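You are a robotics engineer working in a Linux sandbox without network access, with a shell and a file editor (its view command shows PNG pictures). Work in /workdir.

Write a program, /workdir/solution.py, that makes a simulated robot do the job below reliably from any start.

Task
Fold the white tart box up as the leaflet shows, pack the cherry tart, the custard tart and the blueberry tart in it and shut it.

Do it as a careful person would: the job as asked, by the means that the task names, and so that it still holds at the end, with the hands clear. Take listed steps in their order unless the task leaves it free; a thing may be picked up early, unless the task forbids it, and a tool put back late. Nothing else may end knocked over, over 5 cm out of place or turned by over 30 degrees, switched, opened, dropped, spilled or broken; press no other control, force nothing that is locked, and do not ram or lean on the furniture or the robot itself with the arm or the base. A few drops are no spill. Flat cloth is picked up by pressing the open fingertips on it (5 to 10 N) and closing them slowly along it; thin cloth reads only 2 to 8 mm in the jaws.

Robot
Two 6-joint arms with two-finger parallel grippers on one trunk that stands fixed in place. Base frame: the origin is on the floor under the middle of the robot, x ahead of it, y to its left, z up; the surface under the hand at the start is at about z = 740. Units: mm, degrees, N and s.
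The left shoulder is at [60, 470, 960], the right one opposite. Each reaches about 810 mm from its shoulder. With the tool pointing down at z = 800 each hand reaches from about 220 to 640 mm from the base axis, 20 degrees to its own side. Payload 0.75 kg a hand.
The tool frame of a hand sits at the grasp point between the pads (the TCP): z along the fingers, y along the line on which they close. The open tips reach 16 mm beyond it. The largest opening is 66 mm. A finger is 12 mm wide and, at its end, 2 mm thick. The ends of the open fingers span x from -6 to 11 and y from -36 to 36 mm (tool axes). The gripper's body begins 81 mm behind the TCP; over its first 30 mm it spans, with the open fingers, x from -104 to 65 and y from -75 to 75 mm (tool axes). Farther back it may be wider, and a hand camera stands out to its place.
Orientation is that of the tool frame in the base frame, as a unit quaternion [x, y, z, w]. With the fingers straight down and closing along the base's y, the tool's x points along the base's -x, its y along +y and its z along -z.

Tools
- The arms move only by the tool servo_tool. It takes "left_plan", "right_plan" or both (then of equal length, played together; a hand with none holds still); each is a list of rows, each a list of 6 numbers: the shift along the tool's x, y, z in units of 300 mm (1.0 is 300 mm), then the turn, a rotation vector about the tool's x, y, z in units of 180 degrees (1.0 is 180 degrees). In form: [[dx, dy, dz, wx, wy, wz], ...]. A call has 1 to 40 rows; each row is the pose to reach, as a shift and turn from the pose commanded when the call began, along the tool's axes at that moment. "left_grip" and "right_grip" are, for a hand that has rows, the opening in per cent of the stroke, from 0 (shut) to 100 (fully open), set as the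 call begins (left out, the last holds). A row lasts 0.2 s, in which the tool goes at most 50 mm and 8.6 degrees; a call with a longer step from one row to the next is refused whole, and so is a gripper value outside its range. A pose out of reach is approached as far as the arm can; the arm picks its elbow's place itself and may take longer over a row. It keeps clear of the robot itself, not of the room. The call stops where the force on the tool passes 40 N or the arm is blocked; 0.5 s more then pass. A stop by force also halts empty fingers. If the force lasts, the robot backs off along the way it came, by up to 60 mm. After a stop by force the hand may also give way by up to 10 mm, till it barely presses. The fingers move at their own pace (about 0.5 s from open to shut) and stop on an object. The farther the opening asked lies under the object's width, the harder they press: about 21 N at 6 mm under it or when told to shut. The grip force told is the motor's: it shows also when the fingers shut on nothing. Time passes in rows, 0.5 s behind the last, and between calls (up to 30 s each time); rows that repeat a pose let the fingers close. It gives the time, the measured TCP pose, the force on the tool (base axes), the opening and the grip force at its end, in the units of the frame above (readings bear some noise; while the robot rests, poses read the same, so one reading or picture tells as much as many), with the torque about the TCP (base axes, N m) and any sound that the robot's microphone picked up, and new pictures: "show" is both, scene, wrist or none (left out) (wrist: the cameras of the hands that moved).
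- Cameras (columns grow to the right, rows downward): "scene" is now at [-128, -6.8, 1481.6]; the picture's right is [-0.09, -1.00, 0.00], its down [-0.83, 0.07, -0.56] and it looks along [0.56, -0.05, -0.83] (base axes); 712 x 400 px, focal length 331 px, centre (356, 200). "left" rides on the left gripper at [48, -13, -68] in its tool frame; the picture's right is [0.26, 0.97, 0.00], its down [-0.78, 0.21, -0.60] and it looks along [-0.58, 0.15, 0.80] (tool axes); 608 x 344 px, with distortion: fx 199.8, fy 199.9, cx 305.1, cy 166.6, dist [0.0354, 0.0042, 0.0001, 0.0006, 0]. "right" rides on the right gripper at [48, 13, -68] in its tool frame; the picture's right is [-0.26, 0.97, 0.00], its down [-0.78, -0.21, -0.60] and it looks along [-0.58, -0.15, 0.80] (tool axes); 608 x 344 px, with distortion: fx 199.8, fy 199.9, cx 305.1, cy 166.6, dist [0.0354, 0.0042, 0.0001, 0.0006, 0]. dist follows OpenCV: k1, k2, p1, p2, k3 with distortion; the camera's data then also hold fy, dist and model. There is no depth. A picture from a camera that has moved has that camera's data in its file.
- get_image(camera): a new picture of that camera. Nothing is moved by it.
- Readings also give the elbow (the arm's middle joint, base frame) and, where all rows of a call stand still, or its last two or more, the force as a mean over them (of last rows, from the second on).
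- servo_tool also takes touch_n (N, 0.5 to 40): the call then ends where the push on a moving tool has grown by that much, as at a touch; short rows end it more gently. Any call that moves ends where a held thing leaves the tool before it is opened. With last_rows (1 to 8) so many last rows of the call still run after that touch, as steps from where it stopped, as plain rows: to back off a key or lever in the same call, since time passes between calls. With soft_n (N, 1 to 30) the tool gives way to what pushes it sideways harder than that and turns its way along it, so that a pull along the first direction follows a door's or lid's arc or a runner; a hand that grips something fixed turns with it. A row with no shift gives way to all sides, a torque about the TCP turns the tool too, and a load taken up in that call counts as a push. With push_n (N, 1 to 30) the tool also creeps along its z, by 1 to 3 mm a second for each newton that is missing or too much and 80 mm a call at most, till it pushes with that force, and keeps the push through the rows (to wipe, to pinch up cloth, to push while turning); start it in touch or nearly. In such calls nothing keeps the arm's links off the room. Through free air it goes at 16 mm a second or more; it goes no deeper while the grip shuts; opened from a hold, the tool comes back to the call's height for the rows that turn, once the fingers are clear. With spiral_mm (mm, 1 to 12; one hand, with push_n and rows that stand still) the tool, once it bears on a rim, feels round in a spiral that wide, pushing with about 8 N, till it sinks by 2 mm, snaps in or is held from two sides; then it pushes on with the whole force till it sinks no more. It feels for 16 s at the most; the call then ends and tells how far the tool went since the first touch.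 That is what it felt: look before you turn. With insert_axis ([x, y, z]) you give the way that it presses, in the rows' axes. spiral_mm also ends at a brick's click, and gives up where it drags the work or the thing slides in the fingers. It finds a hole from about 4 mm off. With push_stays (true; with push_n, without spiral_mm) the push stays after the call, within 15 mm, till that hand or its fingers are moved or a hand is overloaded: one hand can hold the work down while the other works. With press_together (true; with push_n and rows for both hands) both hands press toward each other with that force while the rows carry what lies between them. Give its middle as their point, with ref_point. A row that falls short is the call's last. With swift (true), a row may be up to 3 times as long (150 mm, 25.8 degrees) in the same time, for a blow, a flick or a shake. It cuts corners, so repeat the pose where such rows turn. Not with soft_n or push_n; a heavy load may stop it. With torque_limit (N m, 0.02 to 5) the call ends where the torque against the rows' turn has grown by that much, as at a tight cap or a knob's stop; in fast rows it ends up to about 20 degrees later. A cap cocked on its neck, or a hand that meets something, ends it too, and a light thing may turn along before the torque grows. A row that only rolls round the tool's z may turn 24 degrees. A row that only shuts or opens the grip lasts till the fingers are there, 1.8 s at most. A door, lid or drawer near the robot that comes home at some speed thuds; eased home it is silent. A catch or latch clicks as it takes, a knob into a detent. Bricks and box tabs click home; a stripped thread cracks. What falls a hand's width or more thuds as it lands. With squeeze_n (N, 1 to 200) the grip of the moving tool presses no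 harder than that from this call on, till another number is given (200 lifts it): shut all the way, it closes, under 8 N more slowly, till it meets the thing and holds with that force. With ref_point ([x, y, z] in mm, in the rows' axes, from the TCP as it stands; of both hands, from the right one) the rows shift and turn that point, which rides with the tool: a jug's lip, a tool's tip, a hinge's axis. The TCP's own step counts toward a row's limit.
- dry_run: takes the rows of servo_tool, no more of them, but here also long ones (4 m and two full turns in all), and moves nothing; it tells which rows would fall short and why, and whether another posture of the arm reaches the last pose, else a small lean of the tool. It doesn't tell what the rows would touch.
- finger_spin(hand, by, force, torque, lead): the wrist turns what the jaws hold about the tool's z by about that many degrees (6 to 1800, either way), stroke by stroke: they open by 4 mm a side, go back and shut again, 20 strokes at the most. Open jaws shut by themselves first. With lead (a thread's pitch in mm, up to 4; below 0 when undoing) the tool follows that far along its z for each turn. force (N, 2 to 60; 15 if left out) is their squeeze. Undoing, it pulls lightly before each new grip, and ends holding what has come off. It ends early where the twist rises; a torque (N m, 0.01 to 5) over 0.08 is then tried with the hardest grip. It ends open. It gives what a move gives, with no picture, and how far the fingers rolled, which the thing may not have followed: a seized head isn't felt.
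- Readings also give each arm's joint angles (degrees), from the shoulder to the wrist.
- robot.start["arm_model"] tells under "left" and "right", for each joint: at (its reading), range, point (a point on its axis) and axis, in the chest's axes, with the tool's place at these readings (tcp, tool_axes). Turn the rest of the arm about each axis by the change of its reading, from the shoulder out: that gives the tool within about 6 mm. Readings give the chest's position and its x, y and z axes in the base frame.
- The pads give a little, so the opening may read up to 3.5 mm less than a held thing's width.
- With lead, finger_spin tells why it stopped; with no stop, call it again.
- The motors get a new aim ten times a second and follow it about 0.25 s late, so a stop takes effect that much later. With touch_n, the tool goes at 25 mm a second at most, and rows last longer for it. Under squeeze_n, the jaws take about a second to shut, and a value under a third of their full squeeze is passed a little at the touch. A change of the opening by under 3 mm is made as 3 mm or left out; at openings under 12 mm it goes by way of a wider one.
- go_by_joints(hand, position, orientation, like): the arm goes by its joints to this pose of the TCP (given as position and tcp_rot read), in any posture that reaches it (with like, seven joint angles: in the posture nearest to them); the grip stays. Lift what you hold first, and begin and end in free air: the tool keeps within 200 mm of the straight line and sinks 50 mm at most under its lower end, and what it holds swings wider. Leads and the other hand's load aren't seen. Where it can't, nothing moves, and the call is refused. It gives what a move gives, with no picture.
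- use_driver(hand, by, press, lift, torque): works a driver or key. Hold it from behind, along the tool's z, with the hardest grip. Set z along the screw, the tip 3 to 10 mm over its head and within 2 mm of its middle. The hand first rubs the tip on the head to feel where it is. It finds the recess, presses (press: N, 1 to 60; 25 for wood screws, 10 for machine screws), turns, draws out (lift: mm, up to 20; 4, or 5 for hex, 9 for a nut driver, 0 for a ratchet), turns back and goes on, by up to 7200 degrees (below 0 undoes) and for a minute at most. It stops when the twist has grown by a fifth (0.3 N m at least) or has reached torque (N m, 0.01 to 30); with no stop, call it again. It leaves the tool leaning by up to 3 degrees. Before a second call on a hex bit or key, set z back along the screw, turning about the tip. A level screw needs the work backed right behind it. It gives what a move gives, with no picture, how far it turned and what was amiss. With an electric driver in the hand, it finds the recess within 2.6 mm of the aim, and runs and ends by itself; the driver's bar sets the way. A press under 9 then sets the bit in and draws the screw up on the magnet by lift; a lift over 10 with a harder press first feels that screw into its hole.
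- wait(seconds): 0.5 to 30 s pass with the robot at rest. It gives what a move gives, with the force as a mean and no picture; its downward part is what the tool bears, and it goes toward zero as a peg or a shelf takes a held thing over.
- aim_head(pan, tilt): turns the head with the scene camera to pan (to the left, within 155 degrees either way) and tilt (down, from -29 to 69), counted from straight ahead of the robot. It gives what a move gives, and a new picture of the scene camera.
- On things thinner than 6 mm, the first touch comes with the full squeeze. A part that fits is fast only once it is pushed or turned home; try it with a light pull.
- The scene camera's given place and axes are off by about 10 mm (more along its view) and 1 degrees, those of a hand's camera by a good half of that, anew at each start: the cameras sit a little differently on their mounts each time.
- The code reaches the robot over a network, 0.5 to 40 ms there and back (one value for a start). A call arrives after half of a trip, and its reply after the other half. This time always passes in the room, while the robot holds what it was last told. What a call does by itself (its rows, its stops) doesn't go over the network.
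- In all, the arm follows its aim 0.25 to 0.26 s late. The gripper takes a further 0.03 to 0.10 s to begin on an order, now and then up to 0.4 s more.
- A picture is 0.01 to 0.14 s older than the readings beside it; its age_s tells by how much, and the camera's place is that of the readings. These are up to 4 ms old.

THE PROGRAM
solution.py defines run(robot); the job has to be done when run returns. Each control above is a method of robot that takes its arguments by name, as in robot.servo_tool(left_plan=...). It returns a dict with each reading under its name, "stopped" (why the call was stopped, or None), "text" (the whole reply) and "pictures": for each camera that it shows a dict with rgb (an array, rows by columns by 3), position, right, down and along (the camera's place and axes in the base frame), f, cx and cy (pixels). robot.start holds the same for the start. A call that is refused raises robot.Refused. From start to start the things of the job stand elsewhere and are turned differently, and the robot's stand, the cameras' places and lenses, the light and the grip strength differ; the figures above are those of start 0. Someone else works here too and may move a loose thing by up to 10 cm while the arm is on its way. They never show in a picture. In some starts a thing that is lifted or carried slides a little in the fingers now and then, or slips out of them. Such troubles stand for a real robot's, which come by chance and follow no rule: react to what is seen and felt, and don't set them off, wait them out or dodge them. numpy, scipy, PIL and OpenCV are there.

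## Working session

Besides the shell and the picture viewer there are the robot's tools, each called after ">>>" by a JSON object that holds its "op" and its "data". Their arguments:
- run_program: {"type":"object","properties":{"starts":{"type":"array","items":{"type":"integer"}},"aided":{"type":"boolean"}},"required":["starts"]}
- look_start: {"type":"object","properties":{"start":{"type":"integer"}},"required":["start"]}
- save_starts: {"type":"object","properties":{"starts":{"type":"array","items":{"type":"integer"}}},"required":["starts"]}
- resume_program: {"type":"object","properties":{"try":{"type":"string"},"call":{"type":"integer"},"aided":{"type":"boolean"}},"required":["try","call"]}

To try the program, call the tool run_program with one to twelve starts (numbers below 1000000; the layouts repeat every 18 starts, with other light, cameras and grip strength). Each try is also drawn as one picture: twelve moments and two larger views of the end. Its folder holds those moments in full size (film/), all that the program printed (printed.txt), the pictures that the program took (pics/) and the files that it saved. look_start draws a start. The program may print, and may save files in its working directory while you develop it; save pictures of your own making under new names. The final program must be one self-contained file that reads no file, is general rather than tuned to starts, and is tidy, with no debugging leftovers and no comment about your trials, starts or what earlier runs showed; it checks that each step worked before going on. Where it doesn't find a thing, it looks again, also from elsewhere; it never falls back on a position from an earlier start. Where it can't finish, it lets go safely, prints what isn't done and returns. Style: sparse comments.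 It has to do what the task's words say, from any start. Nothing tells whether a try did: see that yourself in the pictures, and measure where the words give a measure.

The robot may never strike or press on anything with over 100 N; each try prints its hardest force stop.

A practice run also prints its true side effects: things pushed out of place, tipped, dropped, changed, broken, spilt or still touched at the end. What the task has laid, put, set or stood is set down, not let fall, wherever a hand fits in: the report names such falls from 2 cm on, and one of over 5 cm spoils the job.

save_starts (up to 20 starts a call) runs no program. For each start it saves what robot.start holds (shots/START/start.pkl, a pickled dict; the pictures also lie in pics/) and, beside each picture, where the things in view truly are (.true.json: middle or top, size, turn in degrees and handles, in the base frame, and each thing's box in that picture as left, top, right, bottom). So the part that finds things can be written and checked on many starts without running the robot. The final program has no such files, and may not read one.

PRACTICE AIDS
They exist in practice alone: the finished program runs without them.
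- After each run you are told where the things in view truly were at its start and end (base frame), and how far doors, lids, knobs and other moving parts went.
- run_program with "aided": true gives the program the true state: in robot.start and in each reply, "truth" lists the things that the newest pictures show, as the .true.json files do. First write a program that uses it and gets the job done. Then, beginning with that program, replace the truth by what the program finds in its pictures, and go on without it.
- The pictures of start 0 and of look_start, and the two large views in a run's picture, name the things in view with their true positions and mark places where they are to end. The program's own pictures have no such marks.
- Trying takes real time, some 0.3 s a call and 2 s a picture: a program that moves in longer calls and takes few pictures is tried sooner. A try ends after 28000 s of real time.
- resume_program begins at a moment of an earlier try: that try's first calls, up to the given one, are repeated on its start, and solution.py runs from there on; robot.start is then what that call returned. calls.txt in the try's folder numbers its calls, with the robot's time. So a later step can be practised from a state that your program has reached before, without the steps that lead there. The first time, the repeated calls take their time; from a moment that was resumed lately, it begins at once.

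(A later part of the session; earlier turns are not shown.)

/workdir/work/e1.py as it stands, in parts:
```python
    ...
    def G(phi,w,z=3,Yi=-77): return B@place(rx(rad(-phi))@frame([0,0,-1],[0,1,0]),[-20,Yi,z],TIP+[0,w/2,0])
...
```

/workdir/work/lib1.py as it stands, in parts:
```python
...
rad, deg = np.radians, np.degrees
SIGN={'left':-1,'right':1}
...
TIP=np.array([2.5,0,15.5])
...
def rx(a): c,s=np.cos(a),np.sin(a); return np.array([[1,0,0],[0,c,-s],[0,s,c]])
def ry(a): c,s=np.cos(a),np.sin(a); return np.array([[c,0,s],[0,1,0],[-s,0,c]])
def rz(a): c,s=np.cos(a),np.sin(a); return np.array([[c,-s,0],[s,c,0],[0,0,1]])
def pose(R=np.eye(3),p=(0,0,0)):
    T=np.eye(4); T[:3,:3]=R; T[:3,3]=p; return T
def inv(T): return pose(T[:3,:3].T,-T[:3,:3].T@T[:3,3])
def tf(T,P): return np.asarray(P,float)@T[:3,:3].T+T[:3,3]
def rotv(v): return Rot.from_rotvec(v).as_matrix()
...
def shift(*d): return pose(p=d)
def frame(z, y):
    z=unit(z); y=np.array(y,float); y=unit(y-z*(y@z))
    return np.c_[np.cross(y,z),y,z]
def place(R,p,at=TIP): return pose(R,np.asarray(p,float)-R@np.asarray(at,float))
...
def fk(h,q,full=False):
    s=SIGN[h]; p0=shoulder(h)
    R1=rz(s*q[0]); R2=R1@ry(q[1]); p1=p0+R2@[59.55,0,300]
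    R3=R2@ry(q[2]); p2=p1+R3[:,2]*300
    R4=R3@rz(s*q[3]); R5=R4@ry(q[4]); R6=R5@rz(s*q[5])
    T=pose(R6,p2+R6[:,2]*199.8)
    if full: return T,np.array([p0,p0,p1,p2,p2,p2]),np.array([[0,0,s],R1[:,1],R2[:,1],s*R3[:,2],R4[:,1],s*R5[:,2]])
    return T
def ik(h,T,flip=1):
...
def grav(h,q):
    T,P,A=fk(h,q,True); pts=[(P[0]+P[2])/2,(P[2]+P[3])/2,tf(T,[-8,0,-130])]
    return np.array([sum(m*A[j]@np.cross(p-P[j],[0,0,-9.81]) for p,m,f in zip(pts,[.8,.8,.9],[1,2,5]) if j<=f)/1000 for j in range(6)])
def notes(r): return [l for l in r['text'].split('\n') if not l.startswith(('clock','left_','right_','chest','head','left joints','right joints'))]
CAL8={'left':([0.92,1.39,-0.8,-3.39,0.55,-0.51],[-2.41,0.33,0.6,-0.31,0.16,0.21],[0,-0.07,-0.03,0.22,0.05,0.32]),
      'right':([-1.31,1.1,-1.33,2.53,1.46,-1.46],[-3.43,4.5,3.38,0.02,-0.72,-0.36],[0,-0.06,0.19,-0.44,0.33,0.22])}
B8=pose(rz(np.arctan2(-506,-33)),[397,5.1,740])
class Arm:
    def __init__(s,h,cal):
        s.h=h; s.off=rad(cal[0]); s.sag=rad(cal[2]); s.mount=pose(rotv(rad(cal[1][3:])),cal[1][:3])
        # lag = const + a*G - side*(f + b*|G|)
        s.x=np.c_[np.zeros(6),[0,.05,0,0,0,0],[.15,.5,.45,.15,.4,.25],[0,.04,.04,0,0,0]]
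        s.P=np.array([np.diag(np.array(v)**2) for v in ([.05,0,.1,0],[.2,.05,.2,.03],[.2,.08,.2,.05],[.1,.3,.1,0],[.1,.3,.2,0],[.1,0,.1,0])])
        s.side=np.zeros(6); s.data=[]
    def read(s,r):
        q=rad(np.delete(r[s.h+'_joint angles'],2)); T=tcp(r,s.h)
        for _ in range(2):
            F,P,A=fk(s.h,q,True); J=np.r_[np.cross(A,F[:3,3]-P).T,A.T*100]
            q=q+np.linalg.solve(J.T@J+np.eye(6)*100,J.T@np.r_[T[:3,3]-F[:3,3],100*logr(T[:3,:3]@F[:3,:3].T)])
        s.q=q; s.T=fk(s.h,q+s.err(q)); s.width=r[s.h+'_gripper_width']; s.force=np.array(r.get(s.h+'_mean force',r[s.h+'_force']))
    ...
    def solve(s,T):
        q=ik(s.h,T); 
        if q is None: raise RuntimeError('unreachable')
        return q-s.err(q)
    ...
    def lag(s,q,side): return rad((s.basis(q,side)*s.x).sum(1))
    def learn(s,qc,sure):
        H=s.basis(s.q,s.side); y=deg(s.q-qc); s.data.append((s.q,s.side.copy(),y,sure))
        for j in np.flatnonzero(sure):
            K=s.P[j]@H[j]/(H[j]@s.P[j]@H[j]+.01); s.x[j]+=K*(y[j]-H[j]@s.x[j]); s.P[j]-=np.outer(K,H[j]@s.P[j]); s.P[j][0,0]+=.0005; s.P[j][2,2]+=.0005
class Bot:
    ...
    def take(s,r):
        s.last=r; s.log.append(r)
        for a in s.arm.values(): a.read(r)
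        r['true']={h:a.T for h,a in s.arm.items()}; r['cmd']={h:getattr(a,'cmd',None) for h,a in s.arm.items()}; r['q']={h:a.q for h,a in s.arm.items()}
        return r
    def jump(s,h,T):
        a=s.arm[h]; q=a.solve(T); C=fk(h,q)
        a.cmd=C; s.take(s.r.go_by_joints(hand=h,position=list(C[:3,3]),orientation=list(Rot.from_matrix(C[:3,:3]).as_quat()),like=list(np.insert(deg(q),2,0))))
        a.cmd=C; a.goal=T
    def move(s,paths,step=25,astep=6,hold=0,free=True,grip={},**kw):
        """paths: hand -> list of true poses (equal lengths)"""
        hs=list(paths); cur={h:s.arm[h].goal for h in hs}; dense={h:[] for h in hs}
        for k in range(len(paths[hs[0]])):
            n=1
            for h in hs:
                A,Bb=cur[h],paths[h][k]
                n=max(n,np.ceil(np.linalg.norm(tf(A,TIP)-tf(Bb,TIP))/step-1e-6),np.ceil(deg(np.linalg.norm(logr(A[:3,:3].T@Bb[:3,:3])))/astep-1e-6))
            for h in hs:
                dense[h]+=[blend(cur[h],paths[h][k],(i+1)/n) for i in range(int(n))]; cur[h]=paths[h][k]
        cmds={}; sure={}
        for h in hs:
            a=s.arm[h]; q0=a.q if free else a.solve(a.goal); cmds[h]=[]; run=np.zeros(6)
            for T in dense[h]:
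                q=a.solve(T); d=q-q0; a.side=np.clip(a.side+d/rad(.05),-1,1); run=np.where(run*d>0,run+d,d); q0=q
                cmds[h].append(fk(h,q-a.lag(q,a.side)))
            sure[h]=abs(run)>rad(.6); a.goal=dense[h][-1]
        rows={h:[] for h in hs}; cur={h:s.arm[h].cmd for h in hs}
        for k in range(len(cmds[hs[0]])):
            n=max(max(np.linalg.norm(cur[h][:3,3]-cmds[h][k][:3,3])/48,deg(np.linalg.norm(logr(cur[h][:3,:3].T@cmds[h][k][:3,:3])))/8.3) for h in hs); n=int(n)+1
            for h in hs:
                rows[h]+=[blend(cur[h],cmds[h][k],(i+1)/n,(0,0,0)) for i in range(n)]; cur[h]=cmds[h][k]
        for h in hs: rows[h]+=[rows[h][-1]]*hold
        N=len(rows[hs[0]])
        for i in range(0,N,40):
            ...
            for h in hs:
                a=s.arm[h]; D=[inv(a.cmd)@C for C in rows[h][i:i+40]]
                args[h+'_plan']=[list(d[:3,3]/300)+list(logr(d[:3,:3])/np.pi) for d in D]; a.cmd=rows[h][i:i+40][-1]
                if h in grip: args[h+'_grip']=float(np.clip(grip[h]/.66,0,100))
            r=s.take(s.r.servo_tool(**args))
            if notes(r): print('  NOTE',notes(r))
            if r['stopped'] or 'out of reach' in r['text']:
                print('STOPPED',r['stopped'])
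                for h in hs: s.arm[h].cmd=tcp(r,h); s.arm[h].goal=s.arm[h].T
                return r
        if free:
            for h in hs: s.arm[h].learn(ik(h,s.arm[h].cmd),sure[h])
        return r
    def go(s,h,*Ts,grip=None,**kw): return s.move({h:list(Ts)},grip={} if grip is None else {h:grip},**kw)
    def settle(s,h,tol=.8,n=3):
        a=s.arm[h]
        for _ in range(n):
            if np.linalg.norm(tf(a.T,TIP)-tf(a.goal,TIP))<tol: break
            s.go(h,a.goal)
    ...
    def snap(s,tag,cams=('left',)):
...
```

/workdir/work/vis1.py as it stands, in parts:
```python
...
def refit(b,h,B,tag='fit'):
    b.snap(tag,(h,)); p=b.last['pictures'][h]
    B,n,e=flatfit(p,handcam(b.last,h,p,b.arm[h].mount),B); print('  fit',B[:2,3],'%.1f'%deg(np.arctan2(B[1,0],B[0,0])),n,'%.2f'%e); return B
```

View /workdir/work/a.png

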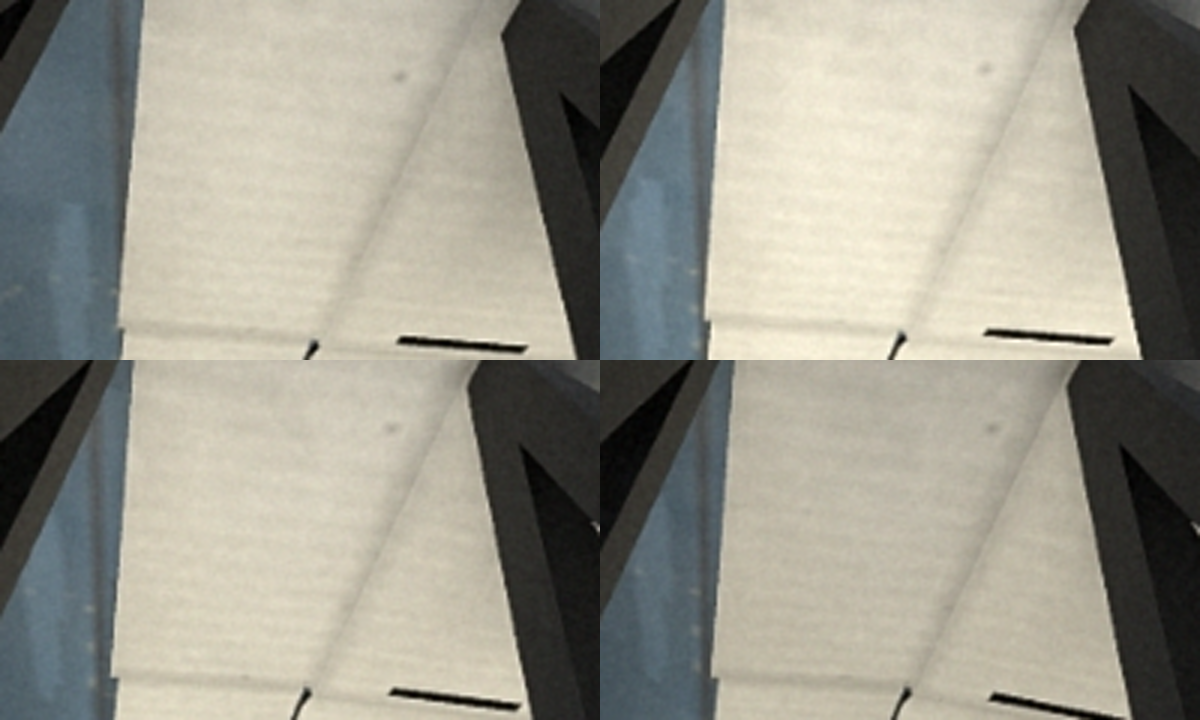

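```bash
cd /workdir; cat > work/t7.py <<'EOF'
exec(open('work/lib1.py').read())
np.set_printoptions(precision=2)
L=pickle.load(open('runs/015_start8/log.pkl','rb'))
for h in SIGN:
    X=[];Y=[];G=[]
    for r in L:
        if r['cmd'][h] is None or any('reach' in n for n in notes(r)): continue
        q=r['q'][h]; qc=ik(h,r['cmd'][h]); F,P,A=fk(h,q,True); J=np.r_[np.cross(A,F[:3,3]-P).T/1000,A.T]
        X.append(deg(q-qc)); Y.append(J.T@np.r_[r[h+'_force'],r[h+'_wrist_torque']]); G.append(grav(h,q))
    X=np.array(X);Y=np.array(Y);G=np.array(G)
    for j in range(6):
        ok=abs(X[:,j])<5; A=np.c_[X[:,j],np.ones(len(X))][ok]; c=np.linalg.lstsq(A,Y[ok,j],rcond=None)[0]
        print(h,j,'K Nm/deg',c,'res',np.std(A@c-Y[ok,j]).round(3),'range',X[ok,j].min().round(2),X[ok,j].max().round(2))
EOF
python3 work/t7.py
```

```text
left 0 K Nm/deg [0.97 0.02] res 0.308 range -0.2 0.44
left 1 K Nm/deg [ 1.75 -2.24] res 1.75 range -0.96 2.22
left 2 K Nm/deg [ 1.17 -0.52] res 0.662 range -0.26 1.6
left 3 K Nm/deg [0.46 0.04] res 0.102 range -0.43 0.49
left 4 K Nm/deg [1.21 0.27] res 0.878 range -0.64 1.96
left 5 K Nm/deg [0.17 0.01] res 0.044 range -2.13 0.42
right 0 K Nm/deg [-0.57 -0.03] res 0.189 range -0.37 0.44
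right 1 K Nm/deg [ 2.   -0.54] res 0.756 range -1.34 0.37
right 2 K Nm/deg [ 0.52 -0.01] res 0.355 range -0.24 1.04
right 3 K Nm/deg [ 0.11 -0.  ] res 0.108 range -0.03 0.65
right 4 K Nm/deg [ 1.82 -0.09] res 0.147 range 0.05 0.43
right 5 K Nm/deg [-0.02 -0.  ] res 0.019 range -0.68 0.58
```

```bash
cd /workdir; cat > work/t7.py <<'EOF'
exec(open('work/lib1.py').read())
np.set_printoptions(precision=2)
L=pickle.load(open('runs/015_start8/log.pkl','rb'))
h='left'
for i,r in enumerate(L[:21]):
    if r['cmd'][h] is None: continue
    q=r['q'][h]; qc=ik(h,r['cmd'][h]); F,P,A=fk(h,q,True); J=np.r_[np.cross(A,F[:3,3]-P).T/1000,A.T]
    print(i,deg(q-qc),J.T@np.r_[r[h+'_force'],r[h+'_wrist_torque']],r[h+'_force'],r[h+'_wrist_torque'])
print(deg(q),grav(h,q))
EOF
python3 work/t7.py
```

```text
1 [ 0.09  1.56 -0.07 -0.19  0.29 -0.1 ] [-0.13 -0.01 -0.94 -0.03 -0.54  0.02] [2.5, -2.1, 0.0] [0.08, 0.08, 0.01]
2 [ 0.09  1.51  0.01 -0.19  0.26 -0.11] [-0.12 -0.28 -1.14  0.01 -0.58  0.05] [2.4, -2.2, 0.6] [0.06, 0.04, 0.05]
3 [-0.07  0.34  1.01  0.09 -0.04  0.17] [-0.12 -0.05  0.73 -0.04  0.56  0.  ] [-1.0, 2.5, 1.1] [0.02, 0.02, 0.0]
4 [ 0.19  2.22  0.51 -0.24 -0.02  0.18] [ 0.12  1.05  0.53  0.03 -0.07 -0.03] [-0.2, 0.0, -2.3] [-0.1, -0.02, -0.03]
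5 [ 0.13  2.15 -0.09 -0.08  0.03  0.22] [ 0.14  0.52 -0.89  0.04 -0.8   0.01] [1.7, -4.0, -2.4] [0.06, 0.01, 0.01]
6 [ 0.12  1.41  0.9   0.17 -0.04  0.26] [0.17 0.79 0.59 0.1  0.13 0.05] [-0.7, 0.4, -1.4] [-0.02, 0.0, 0.05]
7 [-0.03  0.44  0.55  0.07  0.39 -0.06] [ 0.48 -0.01  0.8   0.15  0.64  0.  ] [-2.1, 2.0, 1.3] [0.09, 0.05, 0.0]
8 [ 0.1   2.21 -0.21  0.28  0.36 -0.49] [ 0.17 -0.06 -1.1   0.03 -0.7  -0.01] [1.5, -3.7, -1.3] [0.09, 0.01, -0.01]
9 [ 0.14  2.02  0.81  0.12  0.33 -0.14] [-0.39  0.26 -0.35 -0.09 -0.29  0.02] [1.5, -1.3, -1.1] [0.05, 0.05, 0.02]
10 [ 0.07  0.4  -0.19 -0.01  0.09 -0.01] [-0.06 -0.23 -0.36 -0.   -0.18  0.  ] [0.5, -0.7, 0.1] [-0.02, 0.01, 0.0]
11 [ 0.07 -0.96  1.01  0.04  1.96 -2.13] [-0.1  -8.05  1.87  0.15  4.6  -0.42] [-7.9, 17.9, 25.9] [0.39, 1.02, -0.44]
12 [ 0.32 -0.54  0.21 -0.07  1.03 -0.32] [ 0.03 -4.7  -0.89 -0.24  1.01 -0.06] [-2.3, 4.6, 11.6] [0.18, -0.19, -0.05]
13 [ 0.44 -0.5   0.19 -0.4   0.42  0.42] [ 0.44 -6.51 -0.87 -0.14  1.6   0.06] [-5.0, 7.5, 16.2] [0.13, -0.51, 0.08]
14 [ 0.38 -0.59  0.43 -0.23  0.06  0.33] [ 0.14 -5.77 -1.03 -0.21  1.25  0.02] [-3.6, 6.2, 13.8] [0.07, -0.54, 0.04]
15 [-0.13 -0.2  -0.09  0.02  0.07 -0.24] [-0.23 -3.83 -1.95  0.01  0.03 -0.05] [0.7, -0.1, 7.4] [0.09, -0.11, -0.06]
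16 [-0.2  -0.03  0.69 -0.28 -0.49  0.06] [-0.18 -1.55 -0.25 -0.06  0.46 -0.02] [-0.7, 2.1, 3.7] [-0.02, -0.13, -0.01]
17 [ 0.04  0.46  0.77 -0.43 -0.31  0.17] [ 0.24  0.43  1.02 -0.18  0.73 -0.  ] [-2.5, 3.5, 0.6] [-0.05, -0.11, 0.03]
18 [ 0.08  0.11  1.6  -0.37 -0.64 -0.18] [ 0.71  0.43  1.17 -0.09  1.16 -0.01] [-4.3, 4.8, 1.4] [-0.04, -0.11, 0.02]
19 [0.34 0.55 0.78 0.49 0.03 0.36] [ 1.27 -1.51  0.34  0.53  1.35  0.12] [-4.8, 3.3, 5.0] [0.06, -0.06, 0.11]
20 [-0.01  1.97  0.09  0.2   0.16 -0.3 ] [ 0.18 -0.06 -1.18  0.09 -0.8  -0.02] [1.7, -4.1, -1.0] [0.06, 0.05, -0.02]
[ 62.01  37.55  81.19   3.49  61.12 -30.64] [ 0.    8.16  3.42 -0.06  0.06  0.  ]
```

```bash
cd /workdir; python3 - <<'EOF'
s=open('work/lib1.py').read()
s=s.replace("r['q']={h:a.q for h,a in s.arm.items()}\n","r['q']={h:a.q for h,a in s.arm.items()}; r['goal']={h:getattr(a,'goal',None) for h,a in s.arm.items()}; r['side']={h:a.side.copy() for h,a in s.arm.items()}\n")
open('work/lib1.py','w').write(s)
EOF
cat > work/e1.py <<'EOF'
def exp(b):
    D=frame([0,0,-1],[0,1,0]); rng=np.random.default_rng(0)
    b.jump('left',pose(D,[330,300,930])); b.jump('right',pose(D,[330,-250,930]))
    for h,p,R in (('left',[400,520,740],D),('left',[560,330,740],rotv([0,-.4,0])@rotv([-.3,0,0])@D),('right',[400,-400,740],rotv([.4,0,0])@D)):
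        a=b.arm[h]; T=place(R,p)
        b.go(h,shift(0,0,120)@T,shift(0,0,25)@T,grip=0); b.go(h,shift(0,0,4)@T,step=6); b.settle(h)
        b.go(h,shift(0,0,-12)@T,step=4,free=False)
        for k in range(26):
            d=rng.normal(size=3)*[2.5,2.5,2]+[0,0,-13]; w=rng.normal(size=3)*rad(1.)
            b.go(h,place(rotv(w)@R,p+d),step=3,free=False)
        b.go(h,shift(0,0,120)@T)
EOF
cat work/lib1.py work/vis1.py work/e1.py > solution.py
```

```text
(no output)
```

>>> {"op": "run_program", "data": {"starts": [8], "aided": true}}

```text
start 8: the program ran to its end; ended at 115 s after 100 calls; force stops 6, the hardest at 46 N; side effects: none; picture: runs/016_start8/film.png
truly, at the start (base frame, mm): white tart box middle [397.0, 5.0, 741.0], turned -4.0 degrees; cherry tart middle [278.0, -252.0, 751.0], turned 103.0 degrees; white tart box inside top [397.0, 6.0, 743.0], turned -4.0 degrees; custard tart middle [487.0, -296.0, 751.0], turned 114.0 degrees; blueberry tart middle [589.0, -265.0, 751.0], turned 117.0 degrees; white tart box left side middle [286.0, 12.0, 741.0], turned to -0.0 degrees (shut 90.0, open 0.0); white tart box left back ear middle [294.0, 127.0, 741.0], turned to 0.0 degrees (shut 90.0, open 0.0); white tart box left front ear middle [279.0, -103.0, 741.0], turned to -0.0 degrees (shut 90.0, open 0.0); white tart box back wall middle [404.0, 120.0, 741.0], turned to -0.0 degrees (shut 90.0, open 0.0); white tart box inner wall middle [385.0, -170.0, 741.0], turned to -0.0 degrees (shut 90.0, open 0.0); white tart box front wall middle [389.0, -111.0, 741.0], turned to -0.0 degrees (shut 90.0, open 0.0); white tart box wall top middle [387.0, -141.0, 741.0], turned to -0.0 degrees (shut 90.0, open 0.0); white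 tart box left lid wing middle [312.0, 240.0, 741.0], turned to 0.0 degrees (shut 90.0, open 0.0); white tart box right side middle [507.0, -3.0, 741.0], turned to -0.0 degrees (shut 90.0, open 0.0); white tart box lid middle [411.0, 230.0, 741.0], turned to 0.0 degrees (shut 90.0, open 0.0); white tart box right back ear middle [514.0, 112.0, 741.0], turned to 0.0 degrees (shut 90.0, open 0.0)
truly, at the end (base frame, mm): white tart box middle [397.0, 5.0, 741.0], turned -4.0 degrees; cherry tart middle [278.0, -252.0, 751.0], turned 103.0 degrees; white tart box inside top [397.0, 6.0, 743.0], turned -4.0 degrees; custard tart middle [487.0, -296.0, 751.0], turned 114.0 degrees; blueberry tart middle [589.0, -265.0, 751.0], turned 117.0 degrees; white tart box right lid wing middle [512.0, 227.0, 741.0], turned to 0.0 degrees (shut 90.0, open 0.0); white tart box lid flap middle [418.0, 336.0, 741.0], turned to 0.0 degrees (shut 90.0, open 0.0); white tart box lid middle [411.0, 230.0, 741.0], turned to 0.0 degrees (shut 90.0, open 0.0); leaflet middle [721.0, 162.0, 873.0], turned -88.0 degrees; white tart box right back ear middle [514.0, 112.0, 741.0], turned to 0.0 degrees (shut 90.0, open 0.0); white tart box inner wall middle [385.0, -170.0, 741.0], turned to -0.0 degrees (shut 90.0, open 0.0); white tart box left lid wing middle [312.0, 240.0, 741.0], turned to 0.0 degrees (shut 90.0, open 0.0); white tart box back wall middle [404.0, 120.0, 741.0], turned to -0.0 degrees (shut 90.0, open 0.0); white tart box wall top middle [387.0, -141.0, 741.0], turned to -0.0 degrees (shut 90.0, open 0.0); white tart box front wall middle [389.0, -111.0, 741.0], turned to -0.0 degrees (shut 90.0, open 0.0); white tart box right front ear middle [499.0, -118.0, 741.0],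 turned to -0.0 degrees (shut 90.0, open 0.0)
truly, parts that move: white tart box left side turns from 90 (shut) to 0 (open) degrees: -0 at the start, -0 to -0 on the way, -0 at the end; white tart box left back ear turns from 90 (shut) to 0 (open) degrees: 0 at the start, 0 to 0 on the way, 0 at the end; white tart box left front ear turns from 90 (shut) to 0 (open) degrees: -0 at the start, -0 to -0 on the way, -0 at the end; white tart box back wall turns from 90 (shut) to 0 (open) degrees: -0 at the start, -0 to -0 on the way, -0 at the end; white tart box inner wall turns from 90 (shut) to 0 (open) degrees: -0 at the start, -0 to -0 on the way, -0 at the end; white tart box front wall turns from 90 (shut) to 0 (open) degrees: -0 at the start, -0 to -0 on the way, -0 at the end; white tart box wall top turns from 90 (shut) to 0 (open) degrees: -0 at the start, -0 to -0 on the way, -0 at the end; white tart box left lid wing turns from 90 (shut) to 0 (open) degrees: 0 at the start, 0 to 0 on the way, 0 at the end
nded pose is now the measured one']
STOPPED stopped in row 4 (right hand): the force on the tool passed its limit at 41 N (the readings are from after the stop); the commanded pose is now the measured one
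  NOTE ['stops so far: 3, the hardest at 41 N']
  NOTE ['stops so far: 3, the hardest at 41 N']
  NOTE ['stops so far: 3, the hardest at 41 N']
  NOTE ['stops so far: 3, the hardest at 41 N']
  NOTE ['stops so far: 3, the hardest at 41 N']
  NOTE ['stops so far: 3, the hardest at 41 N']
  NOTE ['stops so far: 4, the hardest at 42 N', 'stopped in row 1 (right hand): the force on the tool passed its limit at 42 N (the readings are from after the stop); the commanded pose is now the measured one']
STOPPED stopped in row 1 (right hand): the force on the tool passed its limit at 42 N (the readings are from after the stop); the commanded pose is now the measured one
  NOTE ['stops so far: 4, the hardest at 42 N']
  NOTE ['stops so far: 4, the hardest at 42 N']
  NOTE ['stops so far: 4, the hardest at 42 N']
  NOTE ['stops so far: 4, the hardest at 42 N']
  NOTE ['stops so far: 5, the hardest at 42 N', 'stopped in row 1 (right hand): the force on the tool passed its limit at 41 N (the readings are from after the stop); the commanded pose is now the measured one']
STOPPED stopped in row 1 (right hand): the force on the tool passed its limit at 41 N (the readings are from after the stop); the commanded pose is now the measured one
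  NOTE ['stops so far: 6, the hardest at 46 N', 'stopped in row 6 (right hand): the force on the tool passed its limit at 46 N (the readings are from after the stop); the commanded pose is now the measured one']
STOPPED stopped in row 6 (right hand): the force on the tool passed its limit at 46 N (the readings are from after the stop); the commanded pose is now the measured one
  NOTE ['stops so far: 6, the hardest at 46 N']
  NOTE ['stops so far: 6, the hardest at 46 N']
  NOTE ['stops so far: 6, the hardest at 46 N']
  NOTE ['stops so far: 6, the hardest at 46 N']
  NOTE ['stops so far: 6, the hardest at 46 N']
  NOTE ['stops so far: 6, the hardest at 46 N']
  NOTE ['stops so far: 6, the hardest at 46 N']
  NOTE ['stops so far: 6, the hardest at 46 N']
  NOTE ['stops so far: 6, the hardest at 46 N']
  NOTE ['stops so far: 6, the hardest at 46 N']
  NOTE ['stops so far: 6, the hardest at 46 N']
  NOTE ['stops so far: 6, the hardest at 46 N']
  NOTE ['stops so far: 6, the hardest at 46 N']
  NOTE ['stops so far: 6, the hardest at 46 N']
```

```bash
cd /workdir; cat > work/t7.py <<'EOF'
exec(open('work/lib1.py').read())
import matplotlib
EOF
python3 work/t7.py 2>&1 | tail -1
cat > work/t7.py <<'EOF'
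exec(open('work/lib1.py').read())
np.set_printoptions(precision=2)
L=pickle.load(open('runs/016_start8/log.pkl','rb'))
X=[];Y=[];S=[];G=[];H=[]
for i,r in enumerate(L[3:],3):
  for h in SIGN:
    if r['cmd'][h] is L[i-1]['cmd'][h] or np.allclose(r['cmd'][h],L[i-1]['cmd'][h]): continue
    q=r['q'][h]; qc=ik(h,r['cmd'][h]); F,P,A=fk(h,q,True); J=np.r_[np.cross(A,F[:3,3]-P).T/1000,A.T]
    X.append(deg(q-qc)); Y.append(J.T@np.r_[r[h+'_force'],r[h+'_wrist_torque']]); S.append(r['side'][h]); G.append(grav(h,q)); H.append(h=='left')
    if i<22: print(i,X[-1],Y[-1],S[-1].round(0),r[h+'_force'],tf(r['true'][h],TIP).round(1))
X,Y,S,G,H=map(np.array,(X,Y,S,G,H))
for j in range(6):
    A=np.c_[Y[:,j],S[:,j],G[:,j],np.ones(len(X))]; c=np.linalg.lstsq(A,X[:,j],rcond=None)[0]
    print(j,'K',(1/c[0]).round(2),c,'res',np.std(A@c-X[:,j]).round(3),np.std(X[:,j]).round(2))
EOF
python3 work/t7.py
```

```text
ModuleNotFoundError: No module named 'matplotlib'
3 [-0.05  0.36  0.    0.12 -0.06 -0.08] [-0.13 -0.29 -0.2  -0.04  0.04  0.01] [-1.  1.  1.  1. -1. -1.] [0.2, 0.4, 1.0] [394.5 519.8 758.5]
4 [-0.09  0.29  0.34  0.21  0.11 -0.14] [ 0.02 -0.25  0.25  0.05  0.27  0.04] [ 1.  1.  0. -1. -1.  1.] [-0.9, -0.3, 1.5] [398.3 519.2 743.6]
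5 [0.15 0.41 0.61 0.04 0.1  0.22] [-0.05  0.04  0.53 -0.04  0.32 -0.02] [-0.  1. -1. -1. -1. -1.] [-1.4, 0.0, 0.8] [399.6 519.5 743.4]
6 [ 0.07  1.32  0.35 -0.03  0.18 -0.18] [ 0.14  0.65  0.64 -0.02  0.11 -0.02] [-1. -1. -1.  1. -1. -0.] [-1.0, -0.5, -1.6] [400.6 520.3 743.9]
7 [ 0.03 -1.02  0.52  0.02  1.04  0.14] [ 0.01 -6.64  0.9  -0.06  2.57 -0.01] [-1.  1. -1.  1. -1. -0.] [-10.7, -1.5, 27.0] [402.2 520.7 736.3]
8 [-0.24 -0.05 -0.21  0.16  1.26 -0.49] [-0.39 -5.61 -0.18 -0.18  1.59 -0.04] [ 1. -1.  1. -0. -1.  1.] [-6.7, 0.3, 21.2] [402.2 520.6 736.5]
9 [ 0.62 -1.76  1.04 -0.18  1.43  1.03] [ 0.01 -0.73 -0.49  0.06 -0.14  0.04] [-1.  1. -1.  1.  1. -1.] [0.3, -0.1, 1.7] [402.3 519.1 737. ]
10 [-0.13 -1.41 -0.7   0.26  0.95  0.03] [ 0.55 -7.89 -1.84  0.3   1.23  0.09] [ 1.  1.  1. -1. -1.  1.] [-4.7, -2.5, 26.9] [403.1 520.4 736.5]
11 [ 0.15 -1.44  0.9   0.69  0.53 -0.63] [ 0.55 -6.2   2.39  0.17  3.08  0.01] [ 1.  1. -1. -1.  1.  1.] [-14.4, -3.7, 27.5] [403.2 520.1 736.5]
12 [ 0.15 -1.67  1.06 -0.31  0.68  0.23] [ 0.15 -6.48  2.7  -0.03  3.4   0.01] [-1.  1. -1.  1.  1. -1.] [-15.7, -2.7, 29.1] [403.2 520.6 736.3]
13 [-0.17 -0.32 -0.2   0.24  0.35 -0.09] [ 0.14 -3.96 -0.35  0.06  1.02 -0.01] [ 1. -1.  1. -1.  1.  1.] [-3.9, -0.9, 14.6] [402.8 520.2 736.4]
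14 [-0.29 -0.02 -0.29  0.59  0.68 -1.14] [ 0.1  -3.39 -0.12  0.02  0.97 -0.01] [ 1. -1.  1. -1. -1.  1.] [-3.8, -0.8, 13.0] [402.9 520.4 736.6]
15 [ 0.38 -1.19  0.85 -0.23  0.99 -0.15] [ 0.87 -4.99  3.09  0.17  3.24 -0.09] [-1.  1. -1.  1.  1. -1.] [-14.8, -4.4, 23.6] [403.2 520.7 736.2]
16 [ 0.58 -0.34  0.3  -0.58  1.43  0.96] [ 0.51 -3.86  2.5   0.16  2.8   0.05] [-1. -1.  1.  1. -1. -1.] [-11.2, -3.2, 19.3] [403.1 521.1 736.4]
17 [-0.08 -0.13 -0.33  0.3   0.46  0.12] [ 0.39 -3.4  -0.38  0.2   0.8   0.05] [ 1. -1.  1. -1. -1.  1.] [-3.0, -1.7, 12.5] [403.  521.2 736.7]
18 [-0.48 -0.73  0.59 -0.93 -0.2   0.22] [-0.47 -2.04  0.91 -0.24  1.04 -0.05] [ 1.  1. -1.  1.  1. -1.] [-5.5, 0.7, 9.1] [402.6 521.2 736.8]
19 [ 0.39 -1.13  0.91 -0.02  0.94 -0.29] [ 0.57 -5.02  3.26  0.05  3.45 -0.01] [-1.  1. -1.  1.  1. -1.] [-15.1, -3.8, 24.5] [403.4 521.2 736.3]
20 [-0.53  0.32 -0.2   0.1   1.05 -0.17] [-0.48 -2.25  0.85 -0.15  1.25  0.03] [ 1. -1.  1. -1. -1.  1.] [-5.2, 0.6, 10.3] [403.3 520.9 736.6]
21 [ 0.61 -1.1  -0.15  0.96  1.07  0.5 ] [ 1.46 -7.32  0.03  0.68  2.28  0.2 ] [-1.  1.  1. -1. -1. -1.] [-8.5, -6.0, 27.9] [403.6 521.  736.3]
0 K 2.0 [ 0.5  -0.18  0.   -0.12] res 0.251 0.44
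1 K 6.05 [ 0.17 -0.42  0.15 -1.  ] res 0.505 0.89
2 K 7.85 [ 0.13 -0.36 -0.05  0.2 ] res 0.236 0.55
3 K 2.85 [ 0.35 -0.3   5.47  0.08] res 0.609 0.72
4 K 4.12 [ 0.24 -0.29 -3.22  0.41] res 0.519 0.73
5 K 0.2 [ 5.1  -0.28 19.39 -0.23] res 0.594 0.72
```

```bash
cd /workdir; cat > work/t7.py <<'EOF'
exec(open('work/lib1.py').read())
from scipy.optimize import least_squares
np.set_printoptions(precision=2)
L=pickle.load(open('runs/016_start8/log.pkl','rb'))
D={}
for i,r in enumerate(L[3:],3):
  for h in SIGN:
    if np.allclose(r['cmd'][h],L[i-1]['cmd'][h]) or r['stopped']: continue
    p=tf(r['true'][h],TIP)
    if p[2]>741: continue
    q=r['q'][h]; F,P,A=fk(h,q,True); J=np.cross(A,tf(F,TIP)-P).T
    D.setdefault((h,p[0]>500),[]).append((p-tf(r['goal'][h],TIP),np.array(r[h+'_force']),J,tf(F,TIP)-tf(r['cmd'][h],TIP),r['side'][h],grav(h,q)))
for k,v in D.items():
    d=np.array([e[0] for e in v]);F=np.array([e[1] for e in v]);dc=np.array([e[3] for e in v])
    for nm,x in (('goal',d),('cmd',dc)):
        A=np.c_[x,np.ones(len(x))]; c=np.linalg.lstsq(A,F,rcond=None)[0]; print(k,nm,len(v),'\n',c.T,'res',np.std(A@c-F,0),'mean',x.mean(0),F.mean(0))
V=[e for v in D.values() for e in v]
def f(x):
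    out=[]
    for d,F,J,dc,side,G in V:
        C=J@np.diag(rad(1)/1000/np.exp(x[:6]))@J.T
        out.append(np.linalg.solve(C,dc+J@(rad(x[6:12])*side)-J[:,1]*rad(x[12]*G[1]+x[13])-J[:,2]*rad(x[14])-J[:,4]*rad(x[15]))-F)
    return np.r_[np.ravel(out),x[6:]*.3]
s=least_squares(f,np.r_[np.log([2,6,4,.5,2,.2]),np.zeros(10)],loss='soft_l1',f_scale=2); print(np.exp(s.x[:6]),s.x[6:],np.std(s.fun[:-10].reshape(-1,3),0))
EOF
python3 work/t7.py
```

```text
('left', np.False_) goal 25 
 [[ 1.64 -0.02 -1.87  2.54]
 [ 0.1   0.66 -0.3   0.17]
 [-1.44 -0.43  3.76 -8.48]] res [2.23 0.86 3.7 ] mean [3.64 0.19 9.08] [-8.46 -2.04 20.4 ]
('left', np.False_) cmd 25 
 [[ 1.18  0.11 -1.14 -2.47]
 [ 0.01  0.48 -0.26 -0.7 ]
 [-0.69 -0.45  2.08 10.67]] res [0.8  0.72 2.62] mean [-0.9  -0.48  4.27] [-8.46 -2.04 20.4 ]
('left', np.True_) goal 27 
 [[ 3.69 -0.71 -2.91  8.79]
 [-0.98  0.45  0.78 -2.25]
 [-3.15  0.57  3.16 -8.9 ]] res [3.18 1.11 5.13] mean [ 6.58 -1.3  14.09] [-7.03  1.72 14.07]
('left', np.True_) cmd 27 
 [[ 1.81 -0.4  -1.49 -2.43]
 [-0.46  0.33  0.41  0.31]
 [-1.01  0.22  1.55  6.37]] res [1.98 0.86 2.61] mean [ 3.3  -0.15  7.15] [-7.03  1.72 14.07]
('right', np.False_) goal 23 
 [[ 1.97 -0.01 -1.39  0.74]
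 [ 0.45  0.49 -0.48  2.17]
 [-2.21  0.28  2.73 -2.37]] res [3.73 1.37 6.92] mean [ 4.82 -2.43 11.45] [-5.7  -2.29 17.56]
('right', np.False_) cmd 23 
 [[ 1.41  0.02 -1.3   2.08]
 [ 0.27  0.44 -0.3   0.36]
 [-0.91  0.38  2.14  3.73]] res [2.66 1.3  6.05] mean [ 1.25 -1.81  7.3 ] [-5.7  -2.29 17.56]
[1.02e-01 3.77e+00 3.18e+00 1.19e+08 6.09e+00 4.43e-05] [-2.36  0.14  0.14 -0.45 -0.04 -3.16  0.24 -0.82  0.29 -0.01] [2.33 1.23 4.15]
```

```bash
cd /workdir; cat >> work/t7.py <<'EOF'
K0=np.log([2,4.2,3.6,.5,2.5,.2])
def f(x):
    out=[]
    for d,F,J,dc,side,G in V:
        C=J@np.diag(rad(1)/1000/np.exp(x[:6]))@J.T
        out.append(np.linalg.solve(C,dc-J[:,1]*rad(x[6]*G[1]+x[7])-J[:,2]*rad(x[8])-J[:,4]*rad(x[9]))-F)
    return np.r_[np.ravel(out),(x[:6]-K0)*2,x[6:]*2]
s=least_squares(f,np.r_[K0,np.zeros(4)],loss='soft_l1',f_scale=2); print(np.exp(s.x[:6]),s.x[6:],np.std(s.fun[:-10].reshape(-1,3),0))
EOF
python3 work/t7.py | tail -1
```

```text
[0.62 2.84 3.62 1.4  1.84 0.2 ] [ 0.17  0.03  0.18 -0.22] [2.73 1.24 5.21]
```

```bash
cd /workdir; python3 - <<'EOF'
s=open('work/lib1.py').read()
s=s.replace("def notes(r): return [l for l in r['text'].split('\\n') if not l.startswith(('clock',","STIFF=np.array([.75,3.5,3.6,.8,1.9,.2])\ndef notes(r): return [l[:150] for l in r['text'].split('\\n') if not l.startswith(('stops so','clock',")
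s=s.replace("s.side=np.zeros(6); s.data=[]","s.side=np.zeros(6); s.data=[]; s.load=np.zeros(6)")
s=s.replace("    def learn(s,qc,sure):","""    def give(s,q,load):
        F,P,A=fk(s.h,q,True)
        return rad((np.cross(A,F[:3,3]-P)@load[:3]+A@(F[:3,:3]@np.cross(load[3:],F[:3,:3].T@load[:3])))/1000/STIFF)
    def learn(s,qc,sure):""")
s=s.replace("def move(s,paths,step=25,astep=6,hold=0,free=True,grip={},**kw):","def move(s,paths,step=25,astep=6,hold=0,free=True,grip={},load={},rows_min=1,**kw):")
s=s.replace("            n=1\n","            n=rows_min\n")
s=s.replace("""            for T in dense[h]:
                q=a.solve(T); d=q-q0; a.side=np.clip(a.side+d/rad(.05),-1,1); run=np.where(run*d>0,run+d,d); q0=q
                cmds[h].append(fk(h,q-a.lag(q,a.side)))
""","""            l0=a.load; a.load=np.array(load.get(h,l0),float); loaded=a.load[:3].any() or l0[:3].any()
            if loaded: q0=a.solve(a.goal); free=False
            for i,T in enumerate(dense[h]):
                q=a.solve(T); d=q-q0; a.side=np.clip(a.side*(.5 if a.load[:3].any() else 1)+d/rad(.1 if loaded else .05),-1,1); run=np.where(run*d>0,run+d,d); q0=q
                t=(i+1)/len(dense[h]); cmds[h].append(fk(h,q-a.lag(q,a.side)+a.give(q,l0)*(1-t)+a.give(q,a.load)*t))
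""")
s=s.replace("def go(s,h,*Ts,grip=None,**kw): return s.move({h:list(Ts)},grip={} if grip is None else {h:grip},**kw)",
"""def go(s,h,*Ts,grip=None,load=None,at=TIP,**kw): return s.move({h:list(Ts)},grip={} if grip is None else {h:grip},load={} if load is None else {h:np.r_[load,at]},**kw)""")
s=s.replace("s.arm[h].goal=s.arm[h].T\n","s.arm[h].goal=s.arm[h].T; s.arm[h].load=np.zeros(6)\n")
open('work/lib1.py','w').write(s)
EOF
cat > work/e1.py <<'EOF'
def exp(b):
    B=B8; h='left'; a=b.arm[h]; o=b.arm['right']
    D=frame([0,0,-1],[0,1,0])
    b.jump('left',pose(D,[330,200,930])); b.jump('right',pose(D,[330,-250,930]))
    def G(phi,w,z=3,Yi=-76): return B@place(rx(rad(-phi))@frame([0,0,-1],[0,1,0]),[-20,Yi,z],TIP+[0,w/2,0])
    def rep(t): print(t,tf(inv(B)@a.T,TIP+[0,a.width/2,0]),tf(inv(B)@a.T,TIP-[0,a.width/2,0]),'phi %.2f'%roll(),a.force,b.last[h+'_wrist_torque'],a.width,b.last[h+'_finger_force'])
    def roll(): return -deg(np.arcsin(a.T[2,1]))
    b.go(h,G(-2.6,66,40),grip=66); b.settle(h); B=refit(b,h,B)
    b.go(h,G(-3,66,6),step=8); b.settle(h); rep('above')
    b.go(h,G(-3,66,1),load=[0,0,-14],rows_min=4); rep('press'); p0=roll()
    inner=TIP+[0,33,0]
    def tip(): return tf(a.T,TIP+[0,a.width/2,0])
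    def Q(phi,w): return place((B[:3,:3]@rx(rad(-phi))@frame([0,0,-1],[0,1,0])),p,TIP+[0,w/2,0])
    p=tip(); ph=p0
    b.go(h,Q(ph,66),load=[0,0,-20],at=inner,rows_min=3); rep('inner')
    for i in range(4):
        if roll()>p0+.25: break
        ph+=.4; b.go(h,Q(ph,66)); rep('inner')
    b.snap('press',(h,))
    b.go(h,Q(ph,60),grip=0,squeeze_n=4,hold=3); rep('squeeze'); b.snap('squeeze',(h,))
    w=a.width
    for phi in (10,20,30,40):
        b.go(h,Q(phi,w),astep=3); rep('phi'); b.snap('phi%d'%phi,(h,))
    b.go(h,Q(40,66),grip=66,hold=2); rep('open')
    b.go(h,G(40,66,10),load=[0,0,0]); b.go(h,G(40,66,40),G(0,66,60)); b.snap('rest',(h,))
EOF
cat work/lib1.py work/vis1.py work/e1.py > solution.py
```

```text
(no output)
```

>>> {"op": "run_program", "data": {"starts": [8], "aided": true}}

```text
start 8: the program ran to its end; ended at 29 s after 29 calls; force stops 0; side effects: none; picture: runs/017_start8/film.png
truly, at the start (base frame, mm): white tart box middle [397.0, 5.0, 741.0], turned -4.0 degrees; cherry tart middle [278.0, -252.0, 751.0], turned 103.0 degrees; white tart box inside top [397.0, 6.0, 743.0], turned -4.0 degrees; custard tart middle [487.0, -296.0, 751.0], turned 114.0 degrees; blueberry tart middle [589.0, -265.0, 751.0], turned 117.0 degrees; white tart box left side middle [286.0, 12.0, 741.0], turned to -0.0 degrees (shut 90.0, open 0.0); white tart box left back ear middle [294.0, 127.0, 741.0], turned to 0.0 degrees (shut 90.0, open 0.0); white tart box left front ear middle [279.0, -103.0, 741.0], turned to -0.0 degrees (shut 90.0, open 0.0); white tart box back wall middle [404.0, 120.0, 741.0], turned to -0.0 degrees (shut 90.0, open 0.0); white tart box inner wall middle [385.0, -170.0, 741.0], turned to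 -0.0 degrees (shut 90.0, open 0.0); white tart box front wall middle [389.0, -111.0, 741.0], turned to -0.0 degrees (shut 90.0, open 0.0); white tart box wall top middle [387.0, -141.0, 741.0], turned to -0.0 degrees (shut 90.0, open 0.0); white tart box left lid wing middle [312.0, 240.0, 741.0], turned to 0.0 degrees (shut 90.0, open 0.0); white tart box right side middle [507.0, -3.0, 741.0], turned to -0.0 degrees (shut 90.0, open 0.0); white tart box lid middle [411.0, 230.0, 741.0], turned to 0.0 degrees (shut 90.0, open 0.0); white tart box right back ear middle [514.0, 112.0, 741.0], turned to 0.0 degrees (shut 90.0, open 0.0)
truly, at the end (base frame, mm): white tart box middle [390.0, 3.0, 742.0], turned -4.0 degrees; cherry tart middle [278.0, -252.0, 751.0], turned 103.0 degrees; white tart box inside top [390.0, 5.0, 743.0], turned -4.0 degrees; custard tart middle [487.0, -296.0, 751.0], turned 114.0 degrees; blueberry tart middle [589.0, -265.0, 751.0], turned 117.0 degrees; white tart box left side middle [280.0, 11.0, 742.0], turned to 0.2 degrees (shut 90.0, open 0.0); white tart box left back ear middle [289.0, 126.0, 742.0], turned to 0.1 degrees (shut 90.0, open 0.0); white tart box left front ear middle [272.0, -103.0, 742.0], turned to 0.1 degrees (shut 90.0, open 0.0); white tart box back wall middle [399.0, 119.0, 742.0], turned to -0.0 degrees (shut 90.0, open 0.0); white tart box front wall middle [382.0, -112.0, 742.0], turned to 0.1 degrees (shut 90.0, open 0.0); white tart box inner wall middle [377.0, -171.0, 742.0], turned to 0.0 degrees (shut 90.0, open 0.0); white tart box wall top middle [380.0, -142.0, 742.0], turned to 0.0 degrees (shut 90.0, open 0.0); white tart box left lid wing middle [307.0, 240.0, 742.0], turned to 0.0 degrees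 (shut 90.0, open 0.0); white tart box right side middle [501.0, -5.0, 742.0], turned to 0.0 degrees (shut 90.0, open 0.0); white tart box lid middle [407.0, 229.0, 741.0], turned to 0.0 degrees (shut 90.0, open 0.0); white tart box right front ear middle [492.0, -120.0, 742.0], turned to 0.0 degrees (shut 90.0, open 0.0)
truly, parts that move: white tart box left side turns from 90 (shut) to 0 (open) degrees: -0 at the start, -0 to 0.3 on the way, 0.2 at the end; white tart box left back ear turns from 90 (shut) to 0 (open) degrees: 0 at the start, 0 to 0.1 on the way, 0.1 at the end; white tart box left front ear turns from 90 (shut) to 0 (open) degrees: -0 at the start, -0 to 0.1 on the way, 0.1 at the end; white tart box back wall turns from 90 (shut) to 0 (open) degrees: -0 at the start, -0 to -0 on the way, -0 at the end; white tart box inner wall turns from 90 (shut) to 0 (open) degrees: -0 at the start, -0 to -0 on the way, 0 at the end; white tart box front wall turns from 90 (shut) to 0 (open) degrees: -0 at the start, -0 to 0.1 on the way, 0.1 at the end; white tart box wall top turns from 90 (shut) to 0 (open) degrees: -0 at the start, -0 to -0 on the way, 0 at the end; white tart box left lid wing turns from 90 (shut) to 0 (open) degrees: 0 at the start, 0 to 0 on the way, 0 at the end
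# 6 fit [397.0, 5.0, 741.0] -4.0 0 
  fit [395.7   6.4] -94.0 92 0.53
above [-19.5 -75.6   6.6] [ -19.6 -141.5    3.1] phi -3.06 [ 0.7 -0.7 -2.2] [0.08, 0.06, 0.05] 66.0 0.0
press [-21.  -76.4   0.6] [ -21.2 -142.4   -2.5] phi -2.63 [-0.6  3.5 25.5] [0.17, 0.88, -0.06] 66.0 0.0
inner [-21.1 -76.4   0.4] [ -21.3 -142.4   -2.5] phi -2.54 [ 2.2 -3.7 23.3] [0.08, -0.5, -0.08] 66.0 0.0
inner [-21.1 -76.5   0.3] [ -21.3 -142.4   -2.1] phi -2.14 [-2.2  3.4 25.1] [0.07, -0.92, -0.01] 66.0 0.1
# 13 press [397.0, 5.0, 741.0] -4.0 0 
squeeze [-20.9 -76.5   0.3] [ -21.2 -135.3   -1.8] phi -1.97 [-0.7  1.6 26.4] [0.18, -0.87, -0.03] 58.8 3.6
# 14 squeeze [396.0, 5.0, 741.0] -4.0 0 ls=0.3
phi [-21.9 -77.8   0.8] [ -22.2 -121.     8.1] phi 9.58 [ 1.6 -0.8 24.6] [0.14, -0.58, -0.13] 43.8 0.0
# 15 phi10 [395.0, 5.0, 741.0] -4.0 0 
phi [-24.9 -83.4   1.1] [ -24.9 -105.3    8.7] phi 19.10 [ 4.1 -2.6 19.5] [-0.08, -0.35, -0.13] 23.1 0.1
# 16 phi20 [390.0, 8.0, 741.0] -4.0 0 
phi [-30.5 -94.1   1. ] [-30.5 -94.1   1. ] phi 29.54 [ 3.9 -2.5 16. ] [-0.06, -0.06, 0.0] 0.0 11.9
# 17 phi30 [380.0, 12.0, 741.0] -5.0 0 
phi [-31.7 -94.8   1.2] [-31.7 -94.8   1.2] phi 39.49 [ 2.2 -0.8 12.5] [-0.02, -0.03, 0.08] 0.0 12.1
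# 18 phi40 [380.0, 12.0, 741.0] -5.0 0 
open [-23.9 -86.    1.5] [ -23.  -134.1   42.1] phi 40.23 [-4.   3.8 22.9] [0.22, -0.1, 0.04] 63.0 0.1
# 21 rest [390.0, 3.0, 742.0] -4.0 0 ls=0.2
```

```bash
cd /workdir; cat > work/e1.py <<'EOF'
def pinch(b,h,B,e,az,W,sq,share,top=40,lean=0,flip=1):
    a=b.arm[h]
    def E(): return B@pose(rz(rad(az-90)),[e[0],e[1],0])
    # E: y outward, origin on the edge
    R0=ry(rad(lean))@frame([0,0,-1],[0,-flip,0]); I=lambda w:TIP+[0,flip*w/2,0]; O=lambda w:TIP-[0,flip*w/2,0]
    def G(phi,w,z=3): return E()@place(rx(rad(phi))@R0,[0,-62,z],I(w))
    def rep(t): print(' ',t,tf(inv(E())@a.T,I(a.width)),tf(inv(E())@a.T,O(a.width)),'phi %.2f'%roll(),a.force,b.last[h+'_wrist_torque'],a.width,b.last[h+'_finger_force'])
    def roll(): return -flip*deg(np.arcsin(a.T[2,1]))
    b.go(h,shift(0,0,50)@a.goal,G(-2.6,66,60),G(-2.6,66,30),grip=66); b.settle(h); B=refit(b,h,B)
    b.go(h,G(-3,66,6),step=8); b.settle(h)
    b.go(h,G(-3,66,1),load=[0,0,-14],rows_min=4); rep('press'); p0=roll()
    p=tf(a.T,I(66))
    def Q(phi,w): return place(E()[:3,:3]@rx(rad(phi))@R0,p,I(w))
    b.go(h,Q(p0,66),load=[0,0,-20],at=I(66*share),rows_min=3); rep('inner')
    b.go(h,Q(p0,61),grip=0,squeeze_n=sq,hold=2); rep('squeeze')
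    w=a.width
    for phi in (4,12,25,top):
        b.go(h,Q(phi,w),astep=3,load=[0,0,-20],at=I(w)); rep('phi'); b.snap('phi%d'%phi,(h,))
        if a.width<w-6: break
    w=a.width
    b.go(h,a.goal,grip=66,hold=2,load=[0,0,0]); b.go(h,G(phi,66,30),G(0,66,60)); b.snap('rest',(h,))
    return B
def exp(b):
    B=B8
    D=frame([0,0,-1],[0,1,0])
    b.jump('left',pose(D,[330,200,930])); b.jump('right',pose(D,[330,-250,930]))
    B=pinch(b,'left',B,(-20,-137.2),-90,53,6,.7)
    B=pinch(b,'left',B,(-240,-124.7),-90,45,10,.7)
    B=pinch(b,'left',B,(-240,124.7),90,45,6,.4,flip=-1)
    B=pinch(b,'left',B,(-356,0),180,45,4,.7,flip=-1)
EOF
cat work/lib1.py work/vis1.py work/e1.py > solution.py
```

```text
(no output)
```

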